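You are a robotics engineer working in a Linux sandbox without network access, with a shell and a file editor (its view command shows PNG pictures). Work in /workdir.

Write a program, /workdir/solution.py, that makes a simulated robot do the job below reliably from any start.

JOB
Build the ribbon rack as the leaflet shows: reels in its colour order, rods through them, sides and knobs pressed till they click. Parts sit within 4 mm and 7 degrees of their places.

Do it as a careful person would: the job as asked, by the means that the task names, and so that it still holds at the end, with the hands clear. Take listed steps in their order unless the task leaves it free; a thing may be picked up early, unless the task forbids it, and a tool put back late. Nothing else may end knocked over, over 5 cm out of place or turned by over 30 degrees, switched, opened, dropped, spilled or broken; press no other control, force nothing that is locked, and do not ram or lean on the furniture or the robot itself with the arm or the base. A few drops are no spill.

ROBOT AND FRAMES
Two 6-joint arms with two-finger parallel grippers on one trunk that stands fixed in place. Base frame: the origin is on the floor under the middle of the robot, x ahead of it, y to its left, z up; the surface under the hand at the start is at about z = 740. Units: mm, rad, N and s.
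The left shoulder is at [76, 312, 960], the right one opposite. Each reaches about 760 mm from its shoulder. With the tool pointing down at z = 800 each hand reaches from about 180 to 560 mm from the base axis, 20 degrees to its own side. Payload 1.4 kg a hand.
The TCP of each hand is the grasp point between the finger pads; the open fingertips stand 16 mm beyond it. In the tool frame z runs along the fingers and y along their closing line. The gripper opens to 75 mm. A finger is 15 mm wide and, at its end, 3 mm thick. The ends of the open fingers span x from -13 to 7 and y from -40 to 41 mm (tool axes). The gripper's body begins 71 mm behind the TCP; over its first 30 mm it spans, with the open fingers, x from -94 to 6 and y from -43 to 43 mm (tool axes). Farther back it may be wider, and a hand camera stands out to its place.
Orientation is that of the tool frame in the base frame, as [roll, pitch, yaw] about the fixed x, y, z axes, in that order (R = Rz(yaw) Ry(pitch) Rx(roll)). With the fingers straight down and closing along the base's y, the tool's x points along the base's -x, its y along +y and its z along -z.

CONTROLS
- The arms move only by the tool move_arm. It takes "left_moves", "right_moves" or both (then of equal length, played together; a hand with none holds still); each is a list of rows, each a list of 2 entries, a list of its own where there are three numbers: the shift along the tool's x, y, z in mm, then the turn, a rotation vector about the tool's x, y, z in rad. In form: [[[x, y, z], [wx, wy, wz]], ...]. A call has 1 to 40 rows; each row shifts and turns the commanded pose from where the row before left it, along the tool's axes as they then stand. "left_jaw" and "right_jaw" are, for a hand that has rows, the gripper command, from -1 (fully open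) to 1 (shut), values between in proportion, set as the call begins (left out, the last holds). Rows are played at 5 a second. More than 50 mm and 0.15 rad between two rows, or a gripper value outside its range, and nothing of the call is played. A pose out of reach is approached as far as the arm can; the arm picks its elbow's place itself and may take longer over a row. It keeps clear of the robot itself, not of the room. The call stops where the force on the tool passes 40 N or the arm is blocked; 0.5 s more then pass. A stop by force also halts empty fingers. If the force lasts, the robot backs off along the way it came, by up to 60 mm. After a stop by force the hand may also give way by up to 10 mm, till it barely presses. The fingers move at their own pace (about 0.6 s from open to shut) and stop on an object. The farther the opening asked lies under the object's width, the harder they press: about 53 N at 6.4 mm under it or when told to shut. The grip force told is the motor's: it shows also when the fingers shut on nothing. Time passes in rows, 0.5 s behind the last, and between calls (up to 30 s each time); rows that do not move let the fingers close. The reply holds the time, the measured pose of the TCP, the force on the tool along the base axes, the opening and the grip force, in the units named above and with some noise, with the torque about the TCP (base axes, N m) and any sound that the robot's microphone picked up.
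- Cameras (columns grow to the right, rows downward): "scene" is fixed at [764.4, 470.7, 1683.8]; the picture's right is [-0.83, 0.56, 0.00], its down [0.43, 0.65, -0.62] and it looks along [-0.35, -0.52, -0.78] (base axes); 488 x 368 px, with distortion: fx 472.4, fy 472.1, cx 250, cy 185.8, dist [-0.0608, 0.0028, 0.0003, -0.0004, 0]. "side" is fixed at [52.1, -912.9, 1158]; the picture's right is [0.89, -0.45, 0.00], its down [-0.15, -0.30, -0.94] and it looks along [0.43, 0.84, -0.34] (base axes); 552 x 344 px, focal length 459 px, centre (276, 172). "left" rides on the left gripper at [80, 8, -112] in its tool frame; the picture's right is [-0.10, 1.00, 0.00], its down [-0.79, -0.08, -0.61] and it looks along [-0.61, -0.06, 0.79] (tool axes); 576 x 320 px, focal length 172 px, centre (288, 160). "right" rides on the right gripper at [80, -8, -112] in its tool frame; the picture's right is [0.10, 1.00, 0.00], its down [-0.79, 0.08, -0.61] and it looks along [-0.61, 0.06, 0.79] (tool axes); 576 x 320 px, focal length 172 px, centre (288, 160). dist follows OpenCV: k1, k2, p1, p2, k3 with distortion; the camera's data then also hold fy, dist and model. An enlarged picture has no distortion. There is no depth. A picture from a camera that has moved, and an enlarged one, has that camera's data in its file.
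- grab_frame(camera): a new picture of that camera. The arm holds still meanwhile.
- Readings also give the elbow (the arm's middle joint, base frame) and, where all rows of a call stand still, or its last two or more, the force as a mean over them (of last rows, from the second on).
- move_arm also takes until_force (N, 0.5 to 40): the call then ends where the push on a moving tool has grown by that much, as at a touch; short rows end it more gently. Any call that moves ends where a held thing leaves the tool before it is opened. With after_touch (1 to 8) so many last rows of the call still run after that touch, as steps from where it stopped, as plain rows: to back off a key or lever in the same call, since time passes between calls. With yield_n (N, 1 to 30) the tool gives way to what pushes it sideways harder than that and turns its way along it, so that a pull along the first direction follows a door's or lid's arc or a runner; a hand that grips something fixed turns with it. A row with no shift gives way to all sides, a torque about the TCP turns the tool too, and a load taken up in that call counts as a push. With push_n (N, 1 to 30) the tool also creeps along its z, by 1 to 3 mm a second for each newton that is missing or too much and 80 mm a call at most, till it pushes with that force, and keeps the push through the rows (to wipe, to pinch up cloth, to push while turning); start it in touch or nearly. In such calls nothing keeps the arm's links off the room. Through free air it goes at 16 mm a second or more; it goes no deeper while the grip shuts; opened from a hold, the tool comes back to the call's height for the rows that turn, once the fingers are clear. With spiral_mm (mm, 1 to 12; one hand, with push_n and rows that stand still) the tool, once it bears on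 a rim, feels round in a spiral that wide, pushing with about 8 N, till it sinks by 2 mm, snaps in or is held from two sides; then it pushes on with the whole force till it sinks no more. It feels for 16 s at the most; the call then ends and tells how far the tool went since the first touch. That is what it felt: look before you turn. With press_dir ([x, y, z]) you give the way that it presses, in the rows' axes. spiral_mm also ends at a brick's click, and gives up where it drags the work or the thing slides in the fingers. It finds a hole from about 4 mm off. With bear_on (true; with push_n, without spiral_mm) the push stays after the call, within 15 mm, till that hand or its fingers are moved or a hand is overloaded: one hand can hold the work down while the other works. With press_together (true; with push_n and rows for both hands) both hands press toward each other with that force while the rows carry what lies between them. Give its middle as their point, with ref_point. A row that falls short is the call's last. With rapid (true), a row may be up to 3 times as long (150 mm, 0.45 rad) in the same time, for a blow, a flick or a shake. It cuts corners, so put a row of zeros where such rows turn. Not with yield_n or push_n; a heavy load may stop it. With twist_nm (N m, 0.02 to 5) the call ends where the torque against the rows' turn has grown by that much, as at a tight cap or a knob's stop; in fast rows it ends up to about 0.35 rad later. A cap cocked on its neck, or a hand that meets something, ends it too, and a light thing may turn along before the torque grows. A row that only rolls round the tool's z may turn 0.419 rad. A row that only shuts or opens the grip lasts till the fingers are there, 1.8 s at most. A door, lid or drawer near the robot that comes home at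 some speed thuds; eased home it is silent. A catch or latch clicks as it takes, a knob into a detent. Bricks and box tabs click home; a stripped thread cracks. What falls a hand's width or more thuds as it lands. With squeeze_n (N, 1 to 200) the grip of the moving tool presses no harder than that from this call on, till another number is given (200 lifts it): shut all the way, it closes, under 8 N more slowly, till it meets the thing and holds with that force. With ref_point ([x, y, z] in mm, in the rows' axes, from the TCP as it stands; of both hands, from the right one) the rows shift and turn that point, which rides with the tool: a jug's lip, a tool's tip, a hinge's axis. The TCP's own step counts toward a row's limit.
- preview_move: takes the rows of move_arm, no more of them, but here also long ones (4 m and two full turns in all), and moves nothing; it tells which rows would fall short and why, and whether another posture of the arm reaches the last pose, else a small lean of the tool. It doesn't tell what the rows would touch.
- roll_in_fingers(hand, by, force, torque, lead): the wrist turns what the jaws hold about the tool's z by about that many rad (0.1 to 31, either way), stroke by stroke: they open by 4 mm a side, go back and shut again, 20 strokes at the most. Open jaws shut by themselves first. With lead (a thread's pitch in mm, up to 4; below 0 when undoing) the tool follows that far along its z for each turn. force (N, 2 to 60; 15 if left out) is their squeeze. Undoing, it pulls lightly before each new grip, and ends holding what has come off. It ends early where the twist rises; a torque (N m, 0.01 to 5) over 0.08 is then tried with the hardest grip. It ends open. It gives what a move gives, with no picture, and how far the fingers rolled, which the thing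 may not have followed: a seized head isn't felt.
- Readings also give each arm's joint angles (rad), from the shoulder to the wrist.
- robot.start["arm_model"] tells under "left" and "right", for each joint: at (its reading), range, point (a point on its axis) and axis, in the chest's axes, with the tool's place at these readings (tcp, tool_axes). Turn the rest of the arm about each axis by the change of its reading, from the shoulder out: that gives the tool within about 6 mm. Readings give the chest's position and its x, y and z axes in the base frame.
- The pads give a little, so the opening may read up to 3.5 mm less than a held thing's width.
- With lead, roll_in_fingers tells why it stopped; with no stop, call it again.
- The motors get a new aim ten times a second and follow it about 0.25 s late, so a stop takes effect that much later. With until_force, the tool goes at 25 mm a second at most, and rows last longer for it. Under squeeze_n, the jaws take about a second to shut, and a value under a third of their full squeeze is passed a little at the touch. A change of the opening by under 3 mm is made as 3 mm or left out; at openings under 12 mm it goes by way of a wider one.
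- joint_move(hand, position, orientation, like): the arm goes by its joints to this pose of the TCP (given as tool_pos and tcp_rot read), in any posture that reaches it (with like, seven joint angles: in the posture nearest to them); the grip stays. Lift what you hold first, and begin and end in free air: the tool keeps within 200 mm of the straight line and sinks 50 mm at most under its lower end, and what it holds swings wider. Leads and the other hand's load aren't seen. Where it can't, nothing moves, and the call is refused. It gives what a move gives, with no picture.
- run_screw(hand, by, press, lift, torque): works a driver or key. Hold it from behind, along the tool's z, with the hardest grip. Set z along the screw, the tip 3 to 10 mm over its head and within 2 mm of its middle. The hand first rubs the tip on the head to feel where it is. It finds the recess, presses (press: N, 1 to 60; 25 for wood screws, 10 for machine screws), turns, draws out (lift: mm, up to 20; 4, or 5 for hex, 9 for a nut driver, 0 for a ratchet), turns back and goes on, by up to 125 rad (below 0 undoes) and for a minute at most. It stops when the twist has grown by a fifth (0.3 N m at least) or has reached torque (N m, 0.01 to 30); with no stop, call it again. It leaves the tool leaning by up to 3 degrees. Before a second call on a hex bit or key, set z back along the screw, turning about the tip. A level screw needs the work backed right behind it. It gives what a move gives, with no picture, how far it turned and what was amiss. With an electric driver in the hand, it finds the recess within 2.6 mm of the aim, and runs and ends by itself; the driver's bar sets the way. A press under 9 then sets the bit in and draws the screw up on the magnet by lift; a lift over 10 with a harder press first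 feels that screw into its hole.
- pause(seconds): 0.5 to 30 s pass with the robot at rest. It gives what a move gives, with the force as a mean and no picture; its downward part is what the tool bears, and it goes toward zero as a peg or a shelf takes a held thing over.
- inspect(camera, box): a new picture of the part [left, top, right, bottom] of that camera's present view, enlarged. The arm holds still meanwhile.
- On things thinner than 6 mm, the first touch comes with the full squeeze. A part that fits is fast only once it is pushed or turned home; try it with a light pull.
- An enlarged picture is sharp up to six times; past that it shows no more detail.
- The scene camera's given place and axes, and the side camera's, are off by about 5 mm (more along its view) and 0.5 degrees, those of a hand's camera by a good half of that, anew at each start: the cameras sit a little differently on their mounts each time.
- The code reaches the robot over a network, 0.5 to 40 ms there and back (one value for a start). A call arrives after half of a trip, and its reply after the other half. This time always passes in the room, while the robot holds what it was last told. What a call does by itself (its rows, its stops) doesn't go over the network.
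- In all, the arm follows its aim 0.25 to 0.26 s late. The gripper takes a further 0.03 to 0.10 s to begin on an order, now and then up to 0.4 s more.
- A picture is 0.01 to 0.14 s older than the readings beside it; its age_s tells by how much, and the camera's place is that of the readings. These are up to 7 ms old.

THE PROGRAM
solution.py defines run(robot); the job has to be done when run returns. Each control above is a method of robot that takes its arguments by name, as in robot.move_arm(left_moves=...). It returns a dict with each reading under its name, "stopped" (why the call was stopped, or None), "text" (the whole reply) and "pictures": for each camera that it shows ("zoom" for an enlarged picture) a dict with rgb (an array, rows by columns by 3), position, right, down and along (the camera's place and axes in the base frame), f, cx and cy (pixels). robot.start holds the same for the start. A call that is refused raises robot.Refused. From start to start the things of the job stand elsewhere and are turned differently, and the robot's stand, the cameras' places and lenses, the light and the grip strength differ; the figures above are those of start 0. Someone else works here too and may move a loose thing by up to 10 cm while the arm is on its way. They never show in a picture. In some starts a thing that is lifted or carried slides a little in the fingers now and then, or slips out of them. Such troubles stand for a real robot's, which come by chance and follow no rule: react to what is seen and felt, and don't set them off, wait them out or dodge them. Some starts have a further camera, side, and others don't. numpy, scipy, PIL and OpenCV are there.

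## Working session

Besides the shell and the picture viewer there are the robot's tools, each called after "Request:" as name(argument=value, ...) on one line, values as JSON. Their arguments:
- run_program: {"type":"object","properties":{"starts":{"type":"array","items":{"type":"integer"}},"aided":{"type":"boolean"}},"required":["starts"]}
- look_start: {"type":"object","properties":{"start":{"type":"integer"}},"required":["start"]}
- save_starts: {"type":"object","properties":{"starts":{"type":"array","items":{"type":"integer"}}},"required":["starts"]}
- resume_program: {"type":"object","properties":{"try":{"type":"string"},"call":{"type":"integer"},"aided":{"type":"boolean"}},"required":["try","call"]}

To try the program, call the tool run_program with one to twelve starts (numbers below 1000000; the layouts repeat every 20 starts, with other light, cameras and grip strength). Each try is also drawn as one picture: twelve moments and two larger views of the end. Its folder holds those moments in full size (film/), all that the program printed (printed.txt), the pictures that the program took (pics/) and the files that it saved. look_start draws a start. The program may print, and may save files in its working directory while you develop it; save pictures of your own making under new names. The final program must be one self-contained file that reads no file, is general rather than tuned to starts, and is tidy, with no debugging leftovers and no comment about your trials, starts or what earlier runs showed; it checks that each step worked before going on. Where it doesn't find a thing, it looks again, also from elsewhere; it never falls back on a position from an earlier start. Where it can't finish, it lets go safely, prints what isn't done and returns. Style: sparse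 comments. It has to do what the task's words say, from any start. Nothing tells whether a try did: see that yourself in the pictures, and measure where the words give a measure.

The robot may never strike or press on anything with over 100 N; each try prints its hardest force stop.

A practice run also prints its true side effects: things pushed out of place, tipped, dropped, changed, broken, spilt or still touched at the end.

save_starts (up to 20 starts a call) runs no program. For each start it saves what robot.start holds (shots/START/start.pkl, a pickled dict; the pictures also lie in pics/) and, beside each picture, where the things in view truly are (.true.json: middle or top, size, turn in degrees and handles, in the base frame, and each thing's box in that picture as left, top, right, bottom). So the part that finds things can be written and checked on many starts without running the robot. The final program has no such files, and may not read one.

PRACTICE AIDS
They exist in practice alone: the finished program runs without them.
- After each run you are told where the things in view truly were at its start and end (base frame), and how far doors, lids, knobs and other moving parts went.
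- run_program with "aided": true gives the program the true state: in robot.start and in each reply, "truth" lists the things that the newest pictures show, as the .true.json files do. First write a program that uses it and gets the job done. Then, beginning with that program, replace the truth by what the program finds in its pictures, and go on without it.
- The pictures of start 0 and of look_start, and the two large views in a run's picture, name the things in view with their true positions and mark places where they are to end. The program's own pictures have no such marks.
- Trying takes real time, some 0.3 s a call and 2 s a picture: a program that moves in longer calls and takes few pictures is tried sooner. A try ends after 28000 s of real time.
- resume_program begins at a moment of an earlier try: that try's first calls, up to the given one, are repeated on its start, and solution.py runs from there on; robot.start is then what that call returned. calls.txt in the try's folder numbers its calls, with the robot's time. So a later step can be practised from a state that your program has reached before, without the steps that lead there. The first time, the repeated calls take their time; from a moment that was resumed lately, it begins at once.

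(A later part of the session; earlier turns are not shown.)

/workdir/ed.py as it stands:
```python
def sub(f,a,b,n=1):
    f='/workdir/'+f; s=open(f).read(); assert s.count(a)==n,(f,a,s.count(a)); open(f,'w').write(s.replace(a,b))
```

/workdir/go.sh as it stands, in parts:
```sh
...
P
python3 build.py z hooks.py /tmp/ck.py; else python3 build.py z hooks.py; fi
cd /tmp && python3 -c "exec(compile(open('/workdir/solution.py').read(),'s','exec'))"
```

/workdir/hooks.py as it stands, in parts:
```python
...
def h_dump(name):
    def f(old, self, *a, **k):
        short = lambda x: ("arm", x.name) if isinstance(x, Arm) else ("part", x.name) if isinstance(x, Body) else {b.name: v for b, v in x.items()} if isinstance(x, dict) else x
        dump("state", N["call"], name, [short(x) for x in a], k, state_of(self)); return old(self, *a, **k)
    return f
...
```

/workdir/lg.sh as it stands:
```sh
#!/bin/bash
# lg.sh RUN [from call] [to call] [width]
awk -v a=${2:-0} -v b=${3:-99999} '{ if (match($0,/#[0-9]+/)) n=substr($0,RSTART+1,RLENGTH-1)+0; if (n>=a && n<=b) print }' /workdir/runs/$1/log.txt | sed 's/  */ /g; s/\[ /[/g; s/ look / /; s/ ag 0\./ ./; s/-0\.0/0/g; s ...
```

Request:
run_program(starts=[41,42,24,26,47,29,31,33,35,39], aided=true)

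```text
start 41: the program ran to its end; ended at 1520 s after 1015 calls; force stops 0; side effects: none; picture: runs/025_start41/film.png
truly, at the start (base frame, mm): rod middle [433.0, 165.0, 769.0], turned -90.0 degrees; rod middle [433.0, -445.0, 769.0], turned -90.0 degrees; red ribbon reel middle [513.0, -305.0, 777.0], turned 180.0 degrees; orange ribbon reel middle [353.0, 25.0, 777.0], turned 180.0 degrees; yellow ribbon reel middle [513.0, 95.0, 777.0], turned 180.0 degrees; green ribbon reel middle [353.0, -375.0, 777.0], turned 180.0 degrees; teal ribbon reel middle [513.0, 25.0, 777.0], turned 180.0 degrees; blue ribbon reel middle [513.0, -375.0, 777.0], turned 180.0 degrees; purple ribbon reel middle [353.0, -305.0, 777.0], turned 180.0 degrees; pink ribbon reel middle [353.0, 95.0, 777.0], turned 180.0 degrees; top rail middle [543.0, -140.0, 764.0], turned -90.0 degrees; rack side middle [433.0, 235.0, 798.0], turned -90.0 degrees; rod knob middle [433.0, 60.0, 761.0], turned 0.0 degrees; rack side middle [433.0, -515.0, 798.0], turned -90.0 degrees; rod knob middle [433.0, -340.0, 761.0], turned 0.0 degrees; rack base middle [394.0, -140.0, 763.0], turned -90.0 degrees
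truly, at the end (base frame, mm): rod middle [443.0, -149.0, 794.0], turned -180.0 degrees; rod middle [353.0, -150.0, 794.0], turned -180.0 degrees; red ribbon reel middle [352.0, -110.0, 796.0], turned 0.0 degrees; orange ribbon reel middle [352.0, -139.0, 796.0], turned 1.0 degrees; yellow ribbon reel middle [352.0, -165.0, 796.0], turned 179.0 degrees; green ribbon reel middle [352.0, -190.0, 796.0], turned -180.0 degrees; teal ribbon reel middle [442.0, -110.0, 796.0], turned -180.0 degrees; blue ribbon reel middle [441.0, -138.0, 796.0], turned 0.0 degrees; purple ribbon reel middle [442.0, -165.0, 796.0], turned 1.0 degrees; pink ribbon reel middle [442.0, -191.0, 796.0], turned 179.0 degrees; top rail middle [397.0, -150.0, 846.0], turned 90.0 degrees; rack side middle [397.0, -90.0, 803.0], turned -90.0 degrees; rod knob middle [443.0, -228.0, 794.0], turned 0.0 degrees; rack side middle [397.0, -212.0, 803.0], turned -89.0 degrees; rod knob middle [353.0, -229.0, 794.0], turned 0.0 degrees; rack base middle [393.0, -151.0, 763.0], turned -90.0 degrees
The rack is built.

start 42: the program ran to its end; ended at 1285 s after 870 calls; force stops 0; side effects: rr knob1 is still touched; picture: runs/025_start42/film.png
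truly, at the start (base frame, mm): rod middle [383.0, 115.0, 769.0], turned -90.0 degrees; rod middle [383.0, -495.0, 769.0], turned -90.0 degrees; red ribbon reel middle [463.0, -355.0, 777.0], turned 180.0 degrees; orange ribbon reel middle [303.0, -25.0, 777.0], turned 180.0 degrees; yellow ribbon reel middle [463.0, 45.0, 777.0], turned 180.0 degrees; green ribbon reel middle [303.0, -425.0, 777.0], turned 180.0 degrees; teal ribbon reel middle [463.0, -25.0, 777.0], turned 180.0 degrees; blue ribbon reel middle [463.0, -425.0, 777.0], turned 180.0 degrees; purple ribbon reel middle [303.0, -355.0, 777.0], turned 180.0 degrees; pink ribbon reel middle [303.0, 45.0, 777.0], turned 180.0 degrees; top rail middle [493.0, -190.0, 764.0], turned -90.0 degrees; rack side middle [383.0, 185.0, 798.0], turned -90.0 degrees; rod knob middle [383.0, 10.0, 761.0], turned 0.0 degrees; rack side middle [383.0, -565.0, 798.0], turned -90.0 degrees; rod knob middle [383.0, -390.0, 761.0], turned 0.0 degrees; rack base middle [344.0, -190.0, 763.0], turned -90.0 degrees
truly, at the end (base frame, mm): rod middle [376.0, -340.0, 801.0], turned 130.0 degrees; rod middle [312.0, -276.0, 801.0], turned 139.0 degrees; red ribbon reel middle [280.0, -309.0, 803.0], turned -46.0 degrees; orange ribbon reel middle [261.0, -327.0, 803.0], turned -44.0 degrees; yellow ribbon reel middle [242.0, -345.0, 803.0], turned -46.0 degrees; green ribbon reel middle [223.0, -363.0, 803.0], turned 109.0 degrees; teal ribbon reel middle [342.0, -374.0, 803.0], turned 86.0 degrees; blue ribbon reel middle [322.0, -392.0, 803.0], turned 123.0 degrees; purple ribbon reel middle [304.0, -410.0, 803.0], turned 110.0 degrees; pink ribbon reel middle [285.0, -429.0, 810.0], turned 55.0 degrees; top rail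 middle [494.0, -190.0, 764.0], turned -90.0 degrees; rack side middle [327.0, -326.0, 811.0], turned -137.0 degrees; rod knob middle [384.0, 10.0, 761.0], turned 0.0 degrees; rack side middle [239.0, -410.0, 811.0], turned -136.0 degrees; rod knob middle [348.0, -298.0, 947.0], turned -158.0 degrees; rack base middle [280.0, -366.0, 771.0], turned -136.0 degrees
Gave up: the base is not to be found.
The hands may not be clear: the right arm has no clear way.
Not in the rack: right knob, left knob, rail.

start 24: the program ran to its end; ended at 74 s after 45 calls; force stops 0; side effects: rr rail is still touched; picture: runs/025_start24/film.png
truly, at the start (base frame, mm): rod middle [483.0, 215.0, 769.0], turned -90.0 degrees; rod middle [483.0, -395.0, 769.0], turned -90.0 degrees; red ribbon reel middle [563.0, -255.0, 777.0], turned 180.0 degrees; orange ribbon reel middle [403.0, 75.0, 777.0], turned 180.0 degrees; yellow ribbon reel middle [563.0, 145.0, 777.0], turned 180.0 degrees; green ribbon reel middle [403.0, -325.0, 777.0], turned 180.0 degrees; teal ribbon reel middle [563.0, 75.0, 777.0], turned 180.0 degrees; blue ribbon reel middle [563.0, -325.0, 777.0], turned 180.0 degrees; purple ribbon reel middle [403.0, -255.0, 777.0], turned 180.0 degrees; pink ribbon reel middle [403.0, 145.0, 777.0], turned 180.0 degrees; top rail middle [601.0, -143.0, 763.0], turned 80.0 degrees; rack side middle [483.0, 285.0, 798.0], turned -90.0 degrees; rod knob middle [483.0, 110.0, 761.0], turned 0.0 degrees; rack side middle [483.0, -465.0, 798.0], turned -90.0 degrees; rod knob middle [483.0, -290.0, 761.0], turned 0.0 degrees; rack base middle [444.0, -90.0, 763.0], turned -90.0 degrees
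truly, at the end (base frame, mm): rod middle [483.0, 215.0, 769.0], turned -90.0 degrees; rod middle [483.0, -395.0, 769.0], turned -90.0 degrees; red ribbon reel middle [563.0, -255.0, 777.0], turned 180.0 degrees; orange ribbon reel middle [403.0, 75.0, 777.0], turned 180.0 degrees; yellow ribbon reel middle [563.0, 145.0, 777.0], turned 180.0 degrees; green ribbon reel middle [403.0, -325.0, 777.0], turned 180.0 degrees; teal ribbon reel middle [563.0, 75.0, 777.0], turned 180.0 degrees; blue ribbon reel middle [563.0, -325.0, 777.0], turned 180.0 degrees; purple ribbon reel middle [403.0, -255.0, 777.0], turned 180.0 degrees; pink ribbon reel middle [403.0, 145.0, 777.0], turned 180.0 degrees; top rail middle [599.0, -142.0, 820.0], turned 81.0 degrees; rack side middle [483.0, 285.0, 798.0], turned -90.0 degrees; rod knob middle [483.0, 110.0, 761.0], turned 0.0 degrees; rack side middle [483.0, -465.0, 798.0], turned -90.0 degrees; rod knob middle [483.0, -290.0, 761.0], turned 0.0 degrees; ribbon rack board middle [483.0, -90.0, 754.0], turned -90.0 degrees
CRASH

start 26: the program ran to its end; ended at 70 s after 43 calls; force stops 0; side effects: rr rail is still touched; picture: runs/025_start26/film.png
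truly, at the start (base frame, mm): rod middle [483.0, 215.0, 769.0], turned -90.0 degrees; rod middle [483.0, -395.0, 769.0], turned -90.0 degrees; red ribbon reel middle [563.0, -255.0, 777.0], turned 180.0 degrees; orange ribbon reel middle [403.0, 75.0, 777.0], turned 180.0 degrees; yellow ribbon reel middle [563.0, 145.0, 777.0], turned 180.0 degrees; green ribbon reel middle [403.0, -325.0, 777.0], turned 180.0 degrees; teal ribbon reel middle [563.0, 75.0, 777.0], turned 180.0 degrees; blue ribbon reel middle [563.0, -325.0, 777.0], turned 180.0 degrees; purple ribbon reel middle [403.0, -255.0, 777.0], turned 180.0 degrees; pink ribbon reel middle [403.0, 145.0, 777.0], turned 180.0 degrees; top rail middle [313.0, -249.0, 746.0], turned -83.0 degrees; rack side middle [483.0, 285.0, 798.0], turned -90.0 degrees; rod knob middle [483.0, 110.0, 761.0], turned 0.0 degrees; rack side middle [483.0, -465.0, 798.0], turned -90.0 degrees; rod knob middle [483.0, -290.0, 761.0], turned 0.0 degrees; rack base middle [444.0, -90.0, 763.0], turned -90.0 degrees
truly, at the end (base frame, mm): rod middle [483.0, 215.0, 769.0], turned -90.0 degrees; rod middle [483.0, -395.0, 769.0], turned -90.0 degrees; red ribbon reel middle [563.0, -255.0, 777.0], turned -180.0 degrees; orange ribbon reel middle [403.0, 75.0, 777.0], turned -180.0 degrees; yellow ribbon reel middle [563.0, 145.0, 777.0], turned -180.0 degrees; green ribbon reel middle [403.0, -325.0, 777.0], turned -180.0 degrees; teal ribbon reel middle [563.0, 75.0, 777.0], turned -180.0 degrees; blue ribbon reel middle [563.0, -325.0, 777.0], turned -180.0 degrees; purple ribbon reel middle [403.0, -255.0, 777.0], turned -180.0 degrees; pink ribbon reel middle [403.0, 145.0, 777.0], turned -180.0 degrees; top rail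 middle [314.0, -247.0, 805.0], turned -83.0 degrees; rack side middle [483.0, 285.0, 798.0], turned -90.0 degrees; rod knob middle [483.0, 110.0, 761.0], turned 0.0 degrees; rack side middle [483.0, -465.0, 798.0], turned -90.0 degrees; rod knob middle [483.0, -290.0, 761.0], turned 0.0 degrees; rack base middle [445.0, -90.0, 763.0], turned -90.0 degrees
CRASH

start 47: the program ran to its end; ended at 1124 s after 659 calls; force stops 0; side effects: none; picture: runs/025_start47/film.png
truly, at the start (base frame, mm): rod middle [383.0, 215.0, 769.0], turned -90.0 degrees; rod middle [383.0, -395.0, 769.0], turned -90.0 degrees; red ribbon reel middle [463.0, -255.0, 777.0], turned 180.0 degrees; orange ribbon reel middle [303.0, 75.0, 777.0], turned 180.0 degrees; yellow ribbon reel middle [463.0, 145.0, 777.0], turned 180.0 degrees; green ribbon reel middle [303.0, -325.0, 777.0], turned 180.0 degrees; teal ribbon reel middle [463.0, 75.0, 777.0], turned 180.0 degrees; blue ribbon reel middle [463.0, -325.0, 777.0], turned 180.0 degrees; purple ribbon reel middle [303.0, -255.0, 777.0], turned 180.0 degrees; pink ribbon reel middle [303.0, 145.0, 777.0], turned 180.0 degrees; top rail middle [493.0, -90.0, 764.0], turned -90.0 degrees; rack side middle [383.0, 285.0, 798.0], turned -90.0 degrees; rod knob middle [383.0, 110.0, 761.0], turned 0.0 degrees; rack side middle [383.0, -465.0, 798.0], turned -90.0 degrees; rod knob middle [383.0, -290.0, 761.0], turned 0.0 degrees; rack base middle [344.0, -90.0, 763.0], turned -90.0 degrees
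truly, at the end (base frame, mm): rod middle [395.0, -91.0, 794.0], turned 180.0 degrees; rod middle [305.0, -90.0, 794.0], turned 180.0 degrees; red ribbon reel middle [305.0, -53.0, 796.0], turned 0.0 degrees; orange ribbon reel middle [305.0, -79.0, 796.0], turned 0.0 degrees; yellow ribbon reel middle [305.0, -106.0, 796.0], turned 0.0 degrees; green ribbon reel middle [304.0, -133.0, 795.0], turned 0.0 degrees; teal ribbon reel middle [395.0, -51.0, 795.0], turned 180.0 degrees; blue ribbon reel middle [394.0, -79.0, 796.0], turned 0.0 degrees; purple ribbon reel middle [394.0, -106.0, 796.0], turned 0.0 degrees; pink ribbon reel middle [395.0, -132.0, 796.0], turned 0.0 degrees; top rail middle [350.0, -92.0, 846.0], turned 90.0 degrees; rack side middle [350.0, -31.0, 803.0], turned -91.0 degrees; rod knob middle [395.0, -171.0, 794.0], turned 0.0 degrees; rack side middle [349.0, -153.0, 803.0], turned -90.0 degrees; rod knob middle [305.0, -169.0, 794.0], turned 0.0 degrees; pink tray middle [508.0, -645.0, 751.0], turned 0.0 degrees
The rack is built.

start 29: the program ran to its end; ended at 1723 s after 1131 calls; force stops 0; side effects: rr knob1 is still touched; picture: runs/025_start29/film.png
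truly, at the start (base frame, mm): rod middle [383.0, 115.0, 769.0], turned -90.0 degrees; rod middle [383.0, -495.0, 769.0], turned -90.0 degrees; red ribbon reel middle [463.0, -355.0, 777.0], turned 180.0 degrees; orange ribbon reel middle [303.0, -25.0, 777.0], turned 180.0 degrees; yellow ribbon reel middle [463.0, 45.0, 777.0], turned 180.0 degrees; green ribbon reel middle [303.0, -425.0, 777.0], turned 180.0 degrees; teal ribbon reel middle [463.0, -25.0, 777.0], turned 180.0 degrees; blue ribbon reel middle [463.0, -425.0, 777.0], turned 180.0 degrees; purple ribbon reel middle [303.0, -355.0, 777.0], turned 180.0 degrees; pink ribbon reel middle [303.0, 45.0, 777.0], turned 180.0 degrees; top rail middle [493.0, -190.0, 764.0], turned -90.0 degrees; rack side middle [383.0, 185.0, 798.0], turned -90.0 degrees; rod knob middle [383.0, 10.0, 761.0], turned 0.0 degrees; rack side middle [383.0, -565.0, 798.0], turned -90.0 degrees; rod knob middle [383.0, -390.0, 761.0], turned 0.0 degrees; rack base middle [344.0, -190.0, 763.0], turned -90.0 degrees
truly, at the end (base frame, mm): rod middle [394.0, -191.0, 794.0], turned -180.0 degrees; rod middle [305.0, -190.0, 794.0], turned 180.0 degrees; red ribbon reel middle [305.0, -151.0, 796.0], turned -180.0 degrees; orange ribbon reel middle [304.0, -178.0, 795.0], turned -180.0 degrees; yellow ribbon reel middle [304.0, -206.0, 796.0], turned -180.0 degrees; green ribbon reel middle [304.0, -233.0, 796.0], turned -180.0 degrees; teal ribbon reel middle [395.0, -153.0, 796.0], turned 180.0 degrees; blue ribbon reel middle [394.0, -180.0, 796.0], turned 0.0 degrees; purple ribbon reel middle [395.0, -207.0, 796.0], turned -180.0 degrees; pink ribbon reel middle [395.0, -231.0, 796.0], turned -180.0 degrees; top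 rail middle [493.0, -190.0, 764.0], turned -90.0 degrees; rack side middle [350.0, -131.0, 803.0], turned -90.0 degrees; rod knob middle [383.0, 10.0, 761.0], turned 0.0 degrees; rack side middle [350.0, -253.0, 803.0], turned -90.0 degrees; rod knob middle [445.0, -66.0, 1001.0], turned -130.0 degrees; rack base middle [346.0, -192.0, 763.0], turned -90.0 degrees
Gave up: the right knob does not click.
The hands may not be clear: a move was cut short: out of reach.
Not in the rack: right knob, left knob, rail.

start 31: the program ran to its end; ended at 1575 s after 1043 calls; force stops 0; side effects: none; picture: runs/025_start31/film.png
truly, at the start (base frame, mm): rod middle [383.0, 165.0, 769.0], turned -90.0 degrees; rod middle [383.0, -445.0, 769.0], turned -90.0 degrees; red ribbon reel middle [463.0, -305.0, 777.0], turned 180.0 degrees; orange ribbon reel middle [303.0, 25.0, 777.0], turned 180.0 degrees; yellow ribbon reel middle [463.0, 95.0, 777.0], turned 180.0 degrees; green ribbon reel middle [303.0, -375.0, 777.0], turned 180.0 degrees; teal ribbon reel middle [463.0, 25.0, 777.0], turned 180.0 degrees; blue ribbon reel middle [463.0, -375.0, 777.0], turned 180.0 degrees; purple ribbon reel middle [303.0, -305.0, 777.0], turned 180.0 degrees; pink ribbon reel middle [303.0, 95.0, 777.0], turned 180.0 degrees; top rail middle [493.0, -140.0, 764.0], turned -90.0 degrees; rack side middle [383.0, 235.0, 798.0], turned -90.0 degrees; rod knob middle [383.0, 60.0, 761.0], turned 0.0 degrees; rack side middle [383.0, -515.0, 798.0], turned -90.0 degrees; rod knob middle [383.0, -340.0, 761.0], turned 0.0 degrees; rack base middle [344.0, -140.0, 763.0], turned -90.0 degrees
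truly, at the end (base frame, mm): rod middle [396.0, -155.0, 794.0], turned 178.0 degrees; rod middle [306.0, -153.0, 794.0], turned 179.0 degrees; red ribbon reel middle [306.0, -116.0, 796.0], turned -2.0 degrees; orange ribbon reel middle [306.0, -142.0, 796.0], turned -2.0 degrees; yellow ribbon reel middle [305.0, -167.0, 796.0], turned -2.0 degrees; green ribbon reel middle [305.0, -194.0, 796.0], turned 178.0 degrees; teal ribbon reel middle [397.0, -118.0, 796.0], turned 178.0 degrees; blue ribbon reel middle [396.0, -143.0, 796.0], turned 177.0 degrees; purple ribbon reel middle [395.0, -171.0, 796.0], turned -2.0 degrees; pink ribbon reel middle [395.0, -197.0, 796.0], turned 178.0 degrees; top rail middle [351.0, -155.0, 846.0], turned 88.0 degrees; rack side middle [353.0, -95.0, 803.0], turned -92.0 degrees; rod knob middle [394.0, -234.0, 794.0], turned -2.0 degrees; rack side middle [350.0, -217.0, 803.0], turned -91.0 degrees; rod knob middle [304.0, -232.0, 794.0], turned -1.0 degrees; rack base middle [348.0, -156.0, 763.0], turned -92.0 degrees
The rack is built.

start 33: the program ran to its end; ended at 1414 s after 1089 calls; force stops 0; side effects: none; picture: runs/025_start33/film.png
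truly, at the start (base frame, mm): rod middle [433.0, 165.0, 769.0], turned -90.0 degrees; rod middle [433.0, -445.0, 769.0], turned -90.0 degrees; red ribbon reel middle [513.0, -305.0, 777.0], turned 180.0 degrees; orange ribbon reel middle [353.0, 25.0, 777.0], turned 180.0 degrees; yellow ribbon reel middle [513.0, 95.0, 777.0], turned 180.0 degrees; green ribbon reel middle [353.0, -375.0, 777.0], turned 180.0 degrees; teal ribbon reel middle [513.0, 25.0, 777.0], turned 180.0 degrees; blue ribbon reel middle [513.0, -375.0, 777.0], turned 180.0 degrees; purple ribbon reel middle [353.0, -305.0, 777.0], turned 180.0 degrees; pink ribbon reel middle [353.0, 95.0, 777.0], turned 180.0 degrees; top rail middle [537.0, -188.0, 764.0], turned 111.0 degrees; rack side middle [433.0, 235.0, 798.0], turned -90.0 degrees; rod knob middle [433.0, 60.0, 761.0], turned 0.0 degrees; rack side middle [433.0, -515.0, 798.0], turned -90.0 degrees; rod knob middle [433.0, -340.0, 761.0], turned 0.0 degrees; rack base middle [394.0, -140.0, 763.0], turned -90.0 degrees
truly, at the end (base frame, mm): rod middle [474.0, -119.0, 794.0], turned -168.0 degrees; rod middle [383.0, -127.0, 794.0], turned -168.0 degrees; red ribbon reel middle [378.0, -101.0, 795.0], turned -168.0 degrees; orange ribbon reel middle [383.0, -127.0, 795.0], turned 12.0 degrees; yellow ribbon reel middle [388.0, -152.0, 795.0], turned 12.0 degrees; green ribbon reel middle [394.0, -179.0, 796.0], turned 12.0 degrees; teal ribbon reel middle [466.0, -82.0, 795.0], turned -168.0 degrees; blue ribbon reel middle [471.0, -108.0, 795.0], turned -168.0 degrees; purple ribbon reel middle [477.0, -133.0, 795.0], turned -168.0 degrees; pink ribbon reel middle [484.0, -159.0, 796.0], turned -168.0 degrees; top rail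 middle [543.0, -192.0, 763.0], turned 103.0 degrees; rack side middle [418.0, -71.0, 803.0], turned -78.0 degrees; rod knob middle [433.0, 59.0, 761.0], turned 0.0 degrees; rack side middle [443.0, -190.0, 803.0], turned -78.0 degrees; rod knob middle [434.0, -341.0, 761.0], turned 0.0 degrees; rack base middle [427.0, -131.0, 763.0], turned -78.0 degrees
Gave up: the right rod sticks.
Not in the rack: right rod, right knob, left knob, rail.

start 35: the program ran to its end; ended at 64 s after 32 calls; force stops 0; side effects: rr rail is still touched; picture: runs/025_start35/film.png
truly, at the start (base frame, mm): rod middle [483.0, 165.0, 769.0], turned -90.0 degrees; rod middle [483.0, -445.0, 769.0], turned -90.0 degrees; red ribbon reel middle [563.0, -305.0, 777.0], turned 180.0 degrees; orange ribbon reel middle [403.0, 25.0, 777.0], turned 180.0 degrees; yellow ribbon reel middle [563.0, 95.0, 777.0], turned 180.0 degrees; green ribbon reel middle [403.0, -375.0, 777.0], turned 180.0 degrees; teal ribbon reel middle [563.0, 25.0, 777.0], turned 180.0 degrees; blue ribbon reel middle [563.0, -375.0, 777.0], turned 180.0 degrees; purple ribbon reel middle [403.0, -305.0, 777.0], turned 180.0 degrees; pink ribbon reel middle [403.0, 95.0, 777.0], turned 180.0 degrees; top rail middle [593.0, -140.0, 764.0], turned -90.0 degrees; rack side middle [483.0, 235.0, 798.0], turned -90.0 degrees; rod knob middle [483.0, 60.0, 761.0], turned 0.0 degrees; rack side middle [483.0, -515.0, 798.0], turned -90.0 degrees; rod knob middle [483.0, -340.0, 761.0], turned 0.0 degrees; rack base middle [444.0, -140.0, 763.0], turned -90.0 degrees
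truly, at the end (base frame, mm): rod middle [483.0, 165.0, 769.0], turned -90.0 degrees; rod middle [483.0, -445.0, 769.0], turned -90.0 degrees; red ribbon reel middle [563.0, -305.0, 777.0], turned 180.0 degrees; orange ribbon reel middle [403.0, 25.0, 777.0], turned 180.0 degrees; yellow ribbon reel middle [563.0, 95.0, 777.0], turned 180.0 degrees; green ribbon reel middle [403.0, -375.0, 777.0], turned 180.0 degrees; teal ribbon reel middle [563.0, 25.0, 777.0], turned 180.0 degrees; blue ribbon reel middle [563.0, -375.0, 777.0], turned 180.0 degrees; purple ribbon reel middle [403.0, -305.0, 777.0], turned 180.0 degrees; pink ribbon reel middle [403.0, 95.0, 777.0], turned 180.0 degrees; top rail middle [589.0, -142.0, 810.0], turned -91.0 degrees; rack side middle [483.0, 235.0, 798.0], turned -90.0 degrees; rod knob middle [483.0, 60.0, 761.0], turned 0.0 degrees; rack side middle [483.0, -515.0, 798.0], turned -90.0 degrees; rod knob middle [483.0, -340.0, 761.0], turned 0.0 degrees; ribbon rack board middle [483.0, -140.0, 754.0], turned -90.0 degrees
CRASH

start 39: the program ran to its end; ended at 1158 s after 722 calls; force stops 0; side effects: rr base tipped; picture: runs/025_start39/film.png
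truly, at the start (base frame, mm): rod middle [483.0, 215.0, 769.0], turned -90.0 degrees; rod middle [483.0, -395.0, 769.0], turned -90.0 degrees; red ribbon reel middle [563.0, -255.0, 777.0], turned 180.0 degrees; orange ribbon reel middle [403.0, 75.0, 777.0], turned 180.0 degrees; yellow ribbon reel middle [563.0, 145.0, 777.0], turned 180.0 degrees; green ribbon reel middle [403.0, -325.0, 777.0], turned 180.0 degrees; teal ribbon reel middle [563.0, 75.0, 777.0], turned 180.0 degrees; blue ribbon reel middle [563.0, -325.0, 777.0], turned 180.0 degrees; purple ribbon reel middle [403.0, -255.0, 777.0], turned 180.0 degrees; pink ribbon reel middle [403.0, 145.0, 777.0], turned 180.0 degrees; top rail middle [593.0, -90.0, 764.0], turned -90.0 degrees; rack side middle [483.0, 285.0, 798.0], turned -90.0 degrees; rod knob middle [483.0, 110.0, 761.0], turned 0.0 degrees; rack side middle [483.0, -465.0, 798.0], turned -90.0 degrees; rod knob middle [483.0, -290.0, 761.0], turned 0.0 degrees; rack base middle [444.0, -90.0, 763.0], turned -90.0 degrees
truly, at the end (base frame, mm): rod middle [520.0, 182.0, 805.0], turned -144.0 degrees; rod middle [485.0, 76.0, 810.0], turned -148.0 degrees; red ribbon reel middle [470.0, 99.0, 806.0], turned -150.0 degrees; orange ribbon reel middle [455.0, 124.0, 806.0], turned -151.0 degrees; yellow ribbon reel middle [449.0, 146.0, 777.0], turned -146.0 degrees; green ribbon reel middle [407.0, 163.0, 777.0], turned -144.0 degrees; teal ribbon reel middle [542.0, 150.0, 799.0], turned 16.0 degrees; blue ribbon reel middle [527.0, 172.0, 801.0], turned 4.0 degrees; purple ribbon reel middle [512.0, 194.0, 802.0], turned 19.0 degrees; pink ribbon reel middle [497.0, 216.0, 804.0], turned 28.0 degrees; top rail middle [593.0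, -90.0, 764.0], turned -90.0 degrees; rack side middle [517.0, 108.0, 798.0], turned 125.0 degrees; rod knob middle [516.0, 197.0, 761.0], turned 26.0 degrees; rack side middle [448.0, 209.0, 805.0], turned 124.0 degrees; rod knob middle [483.0, -290.0, 761.0], turned 0.0 degrees; rack base middle [484.0, 157.0, 842.0], turned 125.0 degrees
Gave up: the base is not to be found.
Not in the rack: right rod, right knob, left knob, rail.
```

```bash
cd /workdir; sort -k3 -n /tmp/mem.log | grep Mem | tail -1; grep -v Mem /tmp/mem.log | sort -n | tail -1; for s in 24 26 35; do tail -4 runs/025_start$s/log.txt | head -2 | cut -c1-200; done; grep -A30 Traceback runs/025_start24/log.txt | grep -A1 "File" | grep -v "File\|--" | tail -5 | cut -c1-160; for s in 41 42 47 29 31 33 39; do echo == $s; grep "SNAG\|stopped\|left the\|thud" runs/025_start$s/log.txt | sed 's/  */ /g' | cut -c1-110 | uniq -c | head -14; done
```

```text
Mem:            3984        1185        2667          13         359        2799
                  ~~~~~~~~~~~^^^^^^^^^
_pickle.PicklingError: Can't pickle <class '<run_path>.Body'>: import of module '<run_path>' failed
                  ~~~~~~~~~~~^^^^^^^^^
_pickle.PicklingError: Can't pickle <class '<run_path>.Body'>: import of module '<run_path>' failed
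                  ~~~~~~~~~~~^^^^^^^^^
_pickle.PicklingError: Can't pickle <class '<run_path>.Body'>: import of module '<run_path>' failed
    return done() or step()
    self.persist(lambda: self.survey() or self.bring_near())
    self.put_down(self.carry.arm, self.carry.rest, coming)
    old = getattr(cls, name); setattr(cls, name, lambda self, *a, **k: fn(old, self, *a, **k))
    dump("state", N["call"], name, [short(x) for x in a], k, state_of(self)); return old(self, *a, **k)
== 41
      1  SNAG the orange reel does not go in
      1  SNAG the right hand cannot get there
      1  SNAG the left side does not go into its slot
      2  SNAG the right rod sticks
      1  #808 move_arm stops so far: 1|stopped in row 3 (left hand): the arm was blocked (hand on something outside); 
      1  #832 move_arm stops so far: 2|stopped in row 3 (left hand): the arm was blocked; the commanded pose is now th
      1  #848 move_arm stops so far: 3|stopped in row 3 (left hand): the arm was blocked; the commanded pose is now th
      1  #872 move_arm stops so far: 4|stopped in row 3 (left hand): the arm was blocked; the commanded pose is now th
      1  SNAG the right knob does not click
      1  #971 move_arm heard: snap|stops so far: 5|stopped in row 3 (left hand): the arm was blocked (hand on somethin
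== 42
      1  SNAG the left side does not find its slot
      1  #652 move_arm stops so far: 1|stopped in row 3 (left hand): the arm was blocked (hand on something outside); 
      1  SNAG the right hand cannot get there
      1  SNAG the left hand does not know its way
      5  SNAG the base is not to be found
      3  SNAG the right arm has no clear way
== 47
== 29
      1  SNAG a move was cut short: out of reach
      1  SNAG the right hand cannot get there
      1  #600 move_arm stops so far: 1|stopped in row 3 (left hand): the arm was blocked (hand on something outside); 
      1  #617 move_arm stops so far: 2|stopped in row 3 (left hand): the arm was blocked (hand on something outside); 
      1  #633 move_arm stops so far: 3|stopped in row 3 (left hand): the arm was blocked (hand on something outside); 
      1  #652 move_arm stops so far: 4|stopped in row 3 (left hand): the arm was blocked (hand on something outside); 
      1  SNAG the right knob does not click
      1  #700 move_arm stops so far: 5|stopped in row 3 (left hand): the arm was blocked (hand on something outside); 
      1  #716 move_arm stops so far: 6|stopped in row 3 (left hand): the arm was blocked (hand on something outside); 
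      1  #731 move_arm stops so far: 7|stopped in row 3 (left hand): the arm was blocked (hand on something outside); 
      1  #746 move_arm stops so far: 8|stopped in row 3 (left hand): the arm was blocked (hand on something outside); 
      1  SNAG the right knob does not click
      1  #793 move_arm stops so far: 9|stopped in row 3 (left hand): the arm was blocked (hand on something outside); 
      1  #808 move_arm stops so far: 10|stopped in row 3 (left hand): the arm was blocked (hand on something outside);
== 31
      1  #608 move_arm stops so far: 1|stopped in row 3 (left hand): the arm was blocked (hand on something outside); 
      1  SNAG the right hand cannot get there
      1  #649 move_arm stops so far: 2|stopped in row 3 (left hand): the arm was blocked; the commanded pose is now th
      1  #664 move_arm stops so far: 3|stopped in row 3 (left hand): the arm was blocked; the commanded pose is now th
      1  #679 move_arm stops so far: 4|stopped in row 3 (left hand): the arm was blocked (hand on something outside); 
      1  SNAG the right hand does not know its way
      1  #722 move_arm stops so far: 5|stopped in row 3 (left hand): the arm was blocked; the commanded pose is now th
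      1  #737 move_arm stops so far: 6|stopped in row 3 (left hand): the arm was blocked; the commanded pose is now th
      1  #752 move_arm stops so far: 7|stopped in row 3 (left hand): the arm was blocked; the commanded pose is now th
      1  #767 move_arm stops so far: 8|stopped in row 3 (left hand): the arm was blocked; the commanded pose is now th
      1  SNAG the left knob does not click
      1  #804 move_arm stops so far: 9|stopped in row 3 (left hand): the arm was blocked (hand on something outside); 
      1  #819 move_arm stops so far: 10|stopped in row 3 (left hand): the arm was blocked; the commanded pose is now t
      1  #834 move_arm stops so far: 11|stopped in row 3 (left hand): the arm was blocked (hand on something outside);
== 33
      1  SNAG the right side does not go into its slot
      7  SNAG the right rod sticks
      1  SNAG the right rod has slipped out
== 39
      1  SNAG the right rod sticks
      1  SNAG the base is not to be found
      1  #567 move_arm stopped in row 7 (left hand): the held thing left the tool; the commanded pose is now the measu
      1  SNAG a move was cut short: stopped in row 7 (left hand): the held thing left the tool; the commanded pose is 
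      4  SNAG the base is not to be found
      1 END took 2591 cpu 242 {'joint_move': 24, 'move_arm': 1877, 'inspect': 291, 'grab_frame': 121, 'pause': 24} 115
```

```bash
cd /workdir && python3 - <<'P'
from ed import sub
sub('hooks.py', """if isinstance(x, dict) else x
""", """if isinstance(x, dict) else None if isinstance(x, list) else x
""")
P
grep -n "set_rod\|SNAG" runs/025_start39/log.txt | head -5; ./lg.sh 025_start39 455 570 150 | grep -v "^ TRUTH.*reel" | sed 's/ b0\.[0-9]*//; s/slip [-0-9.]* //' | head -90
```

```text
352:  #370 t669 set_rod left
422:  #468 t823 set_rod left
458:    SNAG the right rod sticks
544:  SNAG the base is not to be found
551:    SNAG a move was cut short: stopped in row 7 (left hand): the held thing left the tool; the commanded pose is now the measured one
 #458 l p124 .67 d1.6 | 0.64 [-50.6 108.9 10.6] r [-2.4 -87.3]
 #460 l p125 .60 d0.6 | 0.57 [-49.5 109.1 10.8] r [-2.4 -87.4]
 settle x3 miss [-2.3 -0.3 0] [0 0.3 -0.6]
 #466 l p126 .60 d0.4 | 0.72 [-49.2 108.3 10.9] r [-2.3 -87.6] tip [98.6 108.7 5]
 #468 r p127 .73 d0.6
 #468 t823 set_rod left
 #471 l p128 .67 d1.1 | 0.72 [-42.9 243.1 68.5] r [-0.3 0.6] tip [-42.4 95.1 69.2] err [2.2 -1.2 -0.9]
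 #474 l p129 .64 d0.9 | 0.74 [-43.6 227.8 42.6] r [0.4 0.4] tip [-43.6 79.8 41.5]
 settle x4 miss [1 0.2 -0.1] [0.1 -0.2 0.2]
 #480 l p130 .66 d0.3 | 0.71 [-44 220.4 45.1] r [0.1 0.6] tip [-43.4 72.4 45]
 #483 l p131 .67 d0.3 | 0.72 [-47.3 213.6 43.6] r [0 0.5] tip [-47.2 65.6 43.6]
 #486 l p132 .65 d0.7 | 0.71 [-46.8 206.8 43] r [-0.9 0.6] tip [-46.3 58.8 45.4]
 #489 l p133 .66 d0.4 | 0.74 [-47.6 200 43.8] r [-0.3 0.9] tip [-46.2 52 44.7]
 #492 l p134 .65 d0.3 | 0.67 [-47.1 180 42.8] r [-0.7 0.8] tip [-45.9 32 44.7]
 #495 l p135 .66 d0.4 | 0.71 [-46.9 161.6 44.2] r [0.1 0.8] tip [-45.8 13.7 44.1]
 #498 l p136 .66 d0.3 | 0.71 [-46.4 142.1 43.5] r [-0.2 0.6] tip [-45.8 -5.9 44.2]
 #501 l p137 .66 d0.3 | 0.64 [-45.9 124.1 44.2] r [-0.1 0.3] tip [-46.3 -23.9 44.4]
 #504 l p138 .64 d0.3 | 0.55 [-44.8 104.9 45] r [0.4 0.5] tip [-44.7 -43.1 43.9]
 #507 l p139 .65 d0.3 | 0.45 [-45.9 100 45.3] r [0.7 0.5] tip [-45.6 -47.9 43.5]
 #510 l p140 .63 d0.4 | 0.47 [-45 93.3 45.1] r [0.3 0.3] tip [-45.4 -54.7 44.5]
 #513 l p141 .63 d0.4 | 0.42 [-45.4 89.1 44.9] r [0.7 0.4] tip [-45.6 -58.9 43]
 #516 l p142 .62 d0.3 | 0.39 [-45.6 85.4 45.1] r [0.7 0.4] tip [-45.6 -62.6 43.3]
 #516 t883 find_in_hand left
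 refit 0.32 [-45.8 20.4 44.8] [0.4 0.6] 2 views
 refit 0.46 [-46.4 63.9 106] [-60.7 0] 2 views
 slid p143 .13 [0.7 -44.2 -60.9]
 TRUTH right rod off by [0.9 -44.2 -60.9] at [-45.5 20 45] yaw -179 tilt 90
 #522 l p144 .60 d0.3 | 0.37 [-45.7 95.5 48.6] r [-60.4 0] tip [-46.1 22.5 177.3] err [1 -44.4 -60]
 SNAG the right rod sticks
#522 t883 recover
#526 t892 install right rod
 TRUTH base off by [-8.8 15.2 18] at [-12.5 17 31] yaw -91 tilt 13
 TRUTH left side off by [-7.9 4.1 31.1] at [-8.5 67 84] yaw -91 tilt 13
 TRUTH left rod off by [-9.3 7.9 16.7] at [35.5 11 62] yaw 176 tilt 103
 TRUTH right side off by [-9.6 7.3 4.1] at [-9.5 -52 57] yaw -90 tilt 13
 TRUTH right rod off by [-2.2 -40.2 -78.1] at [-54.5 29 67] yaw 171 tilt 103
 missing p145 .49 {'base': np.float64(0.25)}
 TRUTH base off by [-81.8 453.2 57] at [-85.5 455 70] yaw -53 tilt 46
 TRUTH left side off by [-39.9 337.1 1.1] at [-40.5 400 54] yaw -53 tilt 46
 TRUTH left rod off by [-77.3 462.9 48.7] at [-32.5 466 94] yaw -154 tilt 136
 TRUTH left knob off by [-17.5 65 0.2] at [17.5 265 11] yaw 19 tilt 90
 TRUTH right side off by [-40.6 459.3 1.1] at [-40.5 400 54] yaw -53 tilt 46
 TRUTH right rod off by [-1.7 -48.4 -120.3] at [-147.5 466 166] yaw -138 tilt 140
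 missing p146 .44 {'base': np.float64(0.07), 'left knob': np.float64(0.25)}
 #529 t900 find base
 refit 0.01 [-3 7 13] [0 0 -0.4] 2 views
 refit 0.03 [-122.1 73 13] [0 0 0.5] 2 views
 refit 0.03 [-112.4 100.9 13] [0 0 -26.9] 2 views
 refit 0.05 [74.2 -109.7 13] [0 0 23.9] 2 views
 TRUTH base off by [-40.8 373.2 79] at [-44.5 375 92] yaw 114 tilt 105
 TRUTH left side off by [-6.9 271.1 88.1] at [-7.5 334 141] yaw 114 tilt 105
 TRUTH left rod off by [-87.3 302.9 104.7] at [-42.5 306 150] yaw -137 tilt 168
 TRUTH right side off by [-7.6 393.3 88.1] at [-7.5 334 141] yaw 114 tilt 105
 TRUTH right rod off by [-69.5 20.7 -110.8] at [-42.5 306 150] yaw -137 tilt 168
 refit 0.01 [-3.1 6.6 13] [0 0 0.6] 2 views
 refit 0.03 [60.7 7.8 13] [0 0 4.1] 2 views
 refit 0.05 [97.6 34 13] [0 0 -16.4] 2 views
 refit 0.04 [107.7 -62.4 13] [0 0 -29.4] 2 views
 TRUTH base off by [-32.8 298.2 105] at [-36.5 300 118] yaw 120 tilt 138
 TRUTH left side off by [15.1 184.1 72.1] at [14.5 247 125] yaw 120 tilt 138
 TRUTH left rod off by [-63.3 212.9 78.7] at [-18.5 216 124] yaw -155 tilt 134
 TRUTH right side off by [14.4 306.3 72.1] at [14.5 247 125] yaw 120 tilt 138
 TRUTH right rod off by [-74.7 89 -87.8] at [-18.5 216 124] yaw -155 tilt 134
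 TRUTH base off by [-32.8 286.2 104] at [-36.5 288 117] yaw 118 tilt 138
 TRUTH left side off by [12.1 170.1 72.1] at [11.5 233 125] yaw 118 tilt 138
 TRUTH left rod off by [-67.3 199.9 79.7] at [-22.5 203 125] yaw -156 tilt 135
 TRUTH right side off by [11.4 292.3 72.1] at [11.5 233 125] yaw 118 tilt 138
 TRUTH right rod off by [-78.7 76 -86.8] at [-22.5 203 125] yaw -156 tilt 135
 refit 0.05 [-7.9 6.4 13] [0 0 0.4] 1 views
 refit 0.04 [-83.7 56.5 13] [0 0 21] 1 views
 refit 0.22 [-130.4 128.1 13] [0 0 -23.1] 1 views
 refit 0.08 [-90.5 67.3 13] [0 0 19.4] 1 views
 NOT FOUND p147 .00 [-3.7 1.8 13] [0 0 0.3] [-31.8 286.2 104]
 SNAG the base is not to be found
#562 t929 recover
#565 t938 install right rod
 TRUTH right rod off by [-73.5 87.4 -89.8] at [-21.5 204 125] yaw -156 tilt 135
 #566 t938 put_down left
 #567 move_arm stopped in row 7 (left hand): the held thing left the tool; the commanded pose is now the measured one
 SNAG a move was cut short: stopped in row 7 (left hand): the held thing left the tool; the commanded pose is now the measured one
#568 t941 recover
```

```bash
cd /workdir && cat > rod.sh <<'P'
#!/bin/bash
# rod.sh RUN [max lines]: rod feeding in short
awk '/set_rod/{p=1} /CHECKPOINT/{p=0} p' /workdir/runs/$1/log.txt | sed 's/  */ /g; s/\[ /[/g; s/-0\.0/0/g; s/\.0\b//g' | grep "set_rod\|look\|SNAG\|slid" | awk '/set_rod/{printf "\n%s:", $1} /look/{s=$0; sub(/[^|]*\| 0\./,"",s); split(s,a,/[][ ]+/); printf " %s(%.0f %.0f|%.0f %.0f)", sprintf("%.0f",a[3]-67), (a[2]>0?a[2]-45:a[2]+45), a[4]-45.2, (a[11]>0?a[11]-45:a[11]+45), a[13]-45.2} /SNAG/{printf " SNAG"} /slid/{printf " SLID"}' | sed 's/-0\b/0/g' | cut -c1-${3:-520} | head -${2:-12}; echo
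P
chmod +x rod.sh; for s in 33 41; do echo == $s; ./rod.sh 025_start$s 6; done; for s in 42 47 29 31; do echo == $s; ./rod.sh 025_start$s 6; done
```

```text
== 33

#375: 175(4 23|3 21) 162(0 0|1 3) 153(0 -1|0 -4) 144(0 -1|0 0) 134(0 0|0 0) 113(0 0|0 0) 92(0 0|0 1) 70(0 0|0 1) 48(0 0|0 0) 31(0 0|0 0) 25(0 0|0 -1) 24(0 0|1 -2) 17(0 1|0 0) 2(0 0|1 -2) 2(0 0|1 -2) 2(0 0|1 -2)
#459: 175(-3 20|-2 20) 161(0 -2|0 -4) 154(-3 -2|-3 -3) 145(1 0|1 0) 137(-1 0|0 0) 114(0 0|0 0) 93(0 0|0 0) 71(-1 1|0 -2) 50(0 0|1 -1) 31(0 0|1 0) 23(0 0|0 -1) 14(0 0|0 -1) 3(0 0|-1 -2) 3(0 0|-1 -2) 3(-1 0|-1 -2) 4(0 0|-1 -2) 4(-1 0|-1 -1) 4(-1 0|-1 -2) 4(-1 0|-1 -3) 4(-1 0|-1 -3) 4(0 0|-1 -2) 4(0 0|-1 -1) 4(-1 0|0 -3) 4(0 0|-1 -2) SNAG
#541: 175(0 21|0 21) 160(1 1|2 2) 152(-1 0|-1 0) 146(-2 -2|-2 -1) 139(-1 -1|0 2) 117(-1 0|-1 0) 96(-1 0|-1 0) 75(-1 0|-1 -1) 55(-1 0|0 -2) 34(0 0|1 -1) 30(0 0|0 -1) 23(0 0|0 -1) 18(-1 -1|0 -1) 3(-1 0|0 -2) 4(-1 0|0 -2) 4(-1 0|0 -2) 4(0 0|-1 -2) 4(0 0|0 -2) 4(0 0|-1 -2) 4(0 0|-1 -2) 4(0 0|0 -3) 4(0 0|-1 -2) 4(0 0|-1 -2) 4(-1 0|-1 -2) 4(0 0|-1 -1) SNAG
#625: 175(0 20|1 22) 160(1 0|2 1) 152(0 -1|0 -1) 145(-1 -1|-1 -1) 139(-1 -1|-1 2) 116(0 1|0 -1) 94(-1 -1|-1 0) 74(-1 1|-1 0) 52(0 0|-1 0) 31(0 0|0 0) 23(0 0|-1 0) 15(0 0|0 0) 3(0 0|0 0) 3(0 0|1 -1) 3(0 0|1 -1) 3(0 0|1 -2) 4(0 0|2 -2) 3(0 0|2 -2) 4(0 0|2 -2) 4(0 0|2 -2) 3(0 0|1 -2) 3(0 0|2 -2) 3(0 0|1 -2) 3(0 0|1 -3) SNAG
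#705: 175(-2 22|-4 24) 159(1 -2|1 -1) 154(0 1|0 2) 147(-1 0|-1 0) 143(-1 -3|0 0) 135(1 0|0 1) 113(0 1|0 1) 92(0 0|0 0) 70(0 1|1 0) 49(0 1|0 0) 30(0 1|0 1) 22(0 1|0 1) 14(-1 0|0 0) 5(0 0|0 -2) 6(-1 0|0 -2) 6(0 0|0 -2) 6(0 0|-1 -3) 6(0 0|0 -3) 6(0 0|-1 -2) 6(0 0|-1 -3) SLID 6(0 0|-3 4) 8(-1 1|-1 -2) 9(-1 0|-2 -2) 9(-1 0|-1 -3) 10(-1 0|-1 -3) 9(-1 0|-1 -2) SNAG

== 41

#461: 175(1 20|1 19) 161(-3 1|-3 2) 153(0 0|0 0) 143(1 1|1 0) 134(1 1|1 0) 113(1 0|1 1) 92(0 0|0 0) 70(0 0|0 -1) 49(0 0|1 -1) 30(1 0|1 0) 24(1 1|1 0) 15(0 0|0 0) 1(0 0|0 -1) 1(0 0|1 -1)
#542: 175(-2 21|-2 20) 162(0 -2|1 -3) 152(0 0|0 0) 142(1 0|0 0) 135(0 0|0 1) 113(0 1|0 0) 93(0 0|0 0) 72(0 0|0 -1) 51(0 0|0 -1) 32(0 1|0 0) 25(-1 0|-1 0) 17(0 0|0 0) 3(1 0|-1 -1) 3(1 0|-1 -2) 3(0 0|-1 -1) 4(0 0|-1 -2) 4(0 0|-1 -1) 4(0 0|-1 -1) 4(0 0|-1 -1) 4(0 0|-1 -1) 4(0 0|-1 -1) 4(0 0|-1 -1) 4(0 0|-1 -2) 4(0 0|-1 0) SNAG
#628: 176(2 21|3 20) 162(1 1|2 1) 152(2 1|2 1) 144(0 0|0 0) 133(1 2|0 2) 109(0 0|0 0) 87(0 1|0 1) 64(0 0|0 -2) 42(0 0|0 -1) 30(0 0|0 -1) 20(0 0|0 -1) 12(-1 0|0 0) 3(0 0|0 0) 4(0 0|1 0) 4(0 0|0 -2) 4(0 0|0 -2) 4(0 0|0 -2) 4(0 0|0 -1) 4(0 0|0 -2) 4(0 0|0 -2) 4(0 0|0 -2) 4(0 0|0 -2) 4(0 0|0 -2) 4(0 0|-1 -2) SNAG
#709: 176(-5 15|-4 16) 158(2 4|3 6) 152(1 0|1 0) 145(-1 0|-1 0) 135(1 0|0 2) 112(0 0|0 1) 90(0 0|-1 -1) 68(0 0|0 -1) 45(0 1|0 0) 30(0 1|0 0) 21(0 1|0 0) 13(0 0|0 0) 2(0 0|0 -2) 3(1 0|-1 -2) 3(0 0|-1 -2)

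== 42

#427: 176(4 23|4 23) 162(0 -3|1 -4) 154(0 0|0 2) 145(-1 0|-1 0) 136(1 1|1 0) 114(0 1|-1 1) 92(0 -1|0 -2) 72(0 0|0 -3) 53(-1 0|0 -2) 33(0 0|1 -1) 26(-1 0|1 -1) 19(0 0|0 -1) 3(0 0|1 -1) 3(0 0|1 -2) 3(0 0|1 -2)
#515: 177(0 20|1 21) 162(-1 -2|0 -4) 154(0 0|1 2) 144(0 1|0 0) 133(1 1|0 0) 112(0 0|0 0) 90(-1 0|-1 -1) 68(0 -1|1 -1) 48(0 0|0 0) 30(0 0|0 0) 23(0 0|-1 0) 16(0 0|0 0) 2(0 0|1 -1) 2(0 0|1 -1) 2(0 0|1 -2)

== 47

#347: 173(4 22|3 23) 161(-2 -4|-1 -4) 153(0 1|0 0) 145(2 1|2 0) 138(1 1|0 1) 116(2 1|1 2) 97(-1 -2|0 1) 75(1 1|0 2) 53(1 1|0 0) 30(1 1|1 0) 20(0 1|0 0) 10(0 0|0 0) 0(1 0|1 -1)
#454: 174(2 20|2 19) 163(-3 -2|-2 -4) 154(-1 -2|-1 -2) 146(1 1|1 2) 138(0 -1|0 1) 116(0 0|-1 1) 93(0 0|-1 0) 73(0 0|0 -1) 52(1 0|0 0) 32(0 0|-1 0) 23(1 0|0 -1) 16(0 0|-1 -1) 2(0 0|-1 -2) 3(0 0|-1 -3) 3(0 0|-1 -2)

== 29

#339: 177(0 20|0 19) 161(-1 -3|-1 -3) 154(0 0|-1 0) 145(-1 0|-1 0) 136(0 0|0 0) 115(0 0|1 5) 91(1 1|0 -1) 69(0 -1|-1 0) 47(-1 0|0 1) 30(-1 0|0 1) 20(0 1|1 1) 12(0 0|0 0) 2(0 0|1 -2) 2(0 0|1 -2) 2(0 0|1 -2)
#426: 177(-3 17|-1 17) 161(-1 -3|1 -4) 153(0 0|0 0) 145(-1 0|-1 -1) 137(0 1|0 2) 114(1 0|0 0) 93(0 0|0 1) 71(0 1|1 1) 50(0 1|0 1) 30(0 1|1 2) 22(-1 0|0 0) 14(0 1|0 1) 2(0 0|1 -1) 2(0 0|1 -1) 3(0 0|1 -1)

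== 31

#334: 177(-1 18|-1 17) 164(0 -5|0 -7) 153(-1 -1|0 -1) 144(1 1|1 1) 134(0 0|-1 0) 110(0 0|0 1) 88(0 0|0 1) 66(0 0|0 -1) 44(0 1|0 0) 29(1 0|0 0) 20(0 1|0 0) 10(0 0|0 0) 0(1 0|1 0)
#412: 175(-3 18|-3 17) 163(0 -1|1 -3) 152(1 0|0 0) 145(0 0|-1 0) 138(1 -1|1 2) 116(0 0|0 1) 94(0 0|-1 0) 72(1 0|0 0) 51(0 1|0 0) 31(0 1|-1 0) 23(0 0|0 0) 14(0 0|0 0) 2(0 0|1 -1) 2(0 0|1 -1) 2(0 0|1 -2)
```

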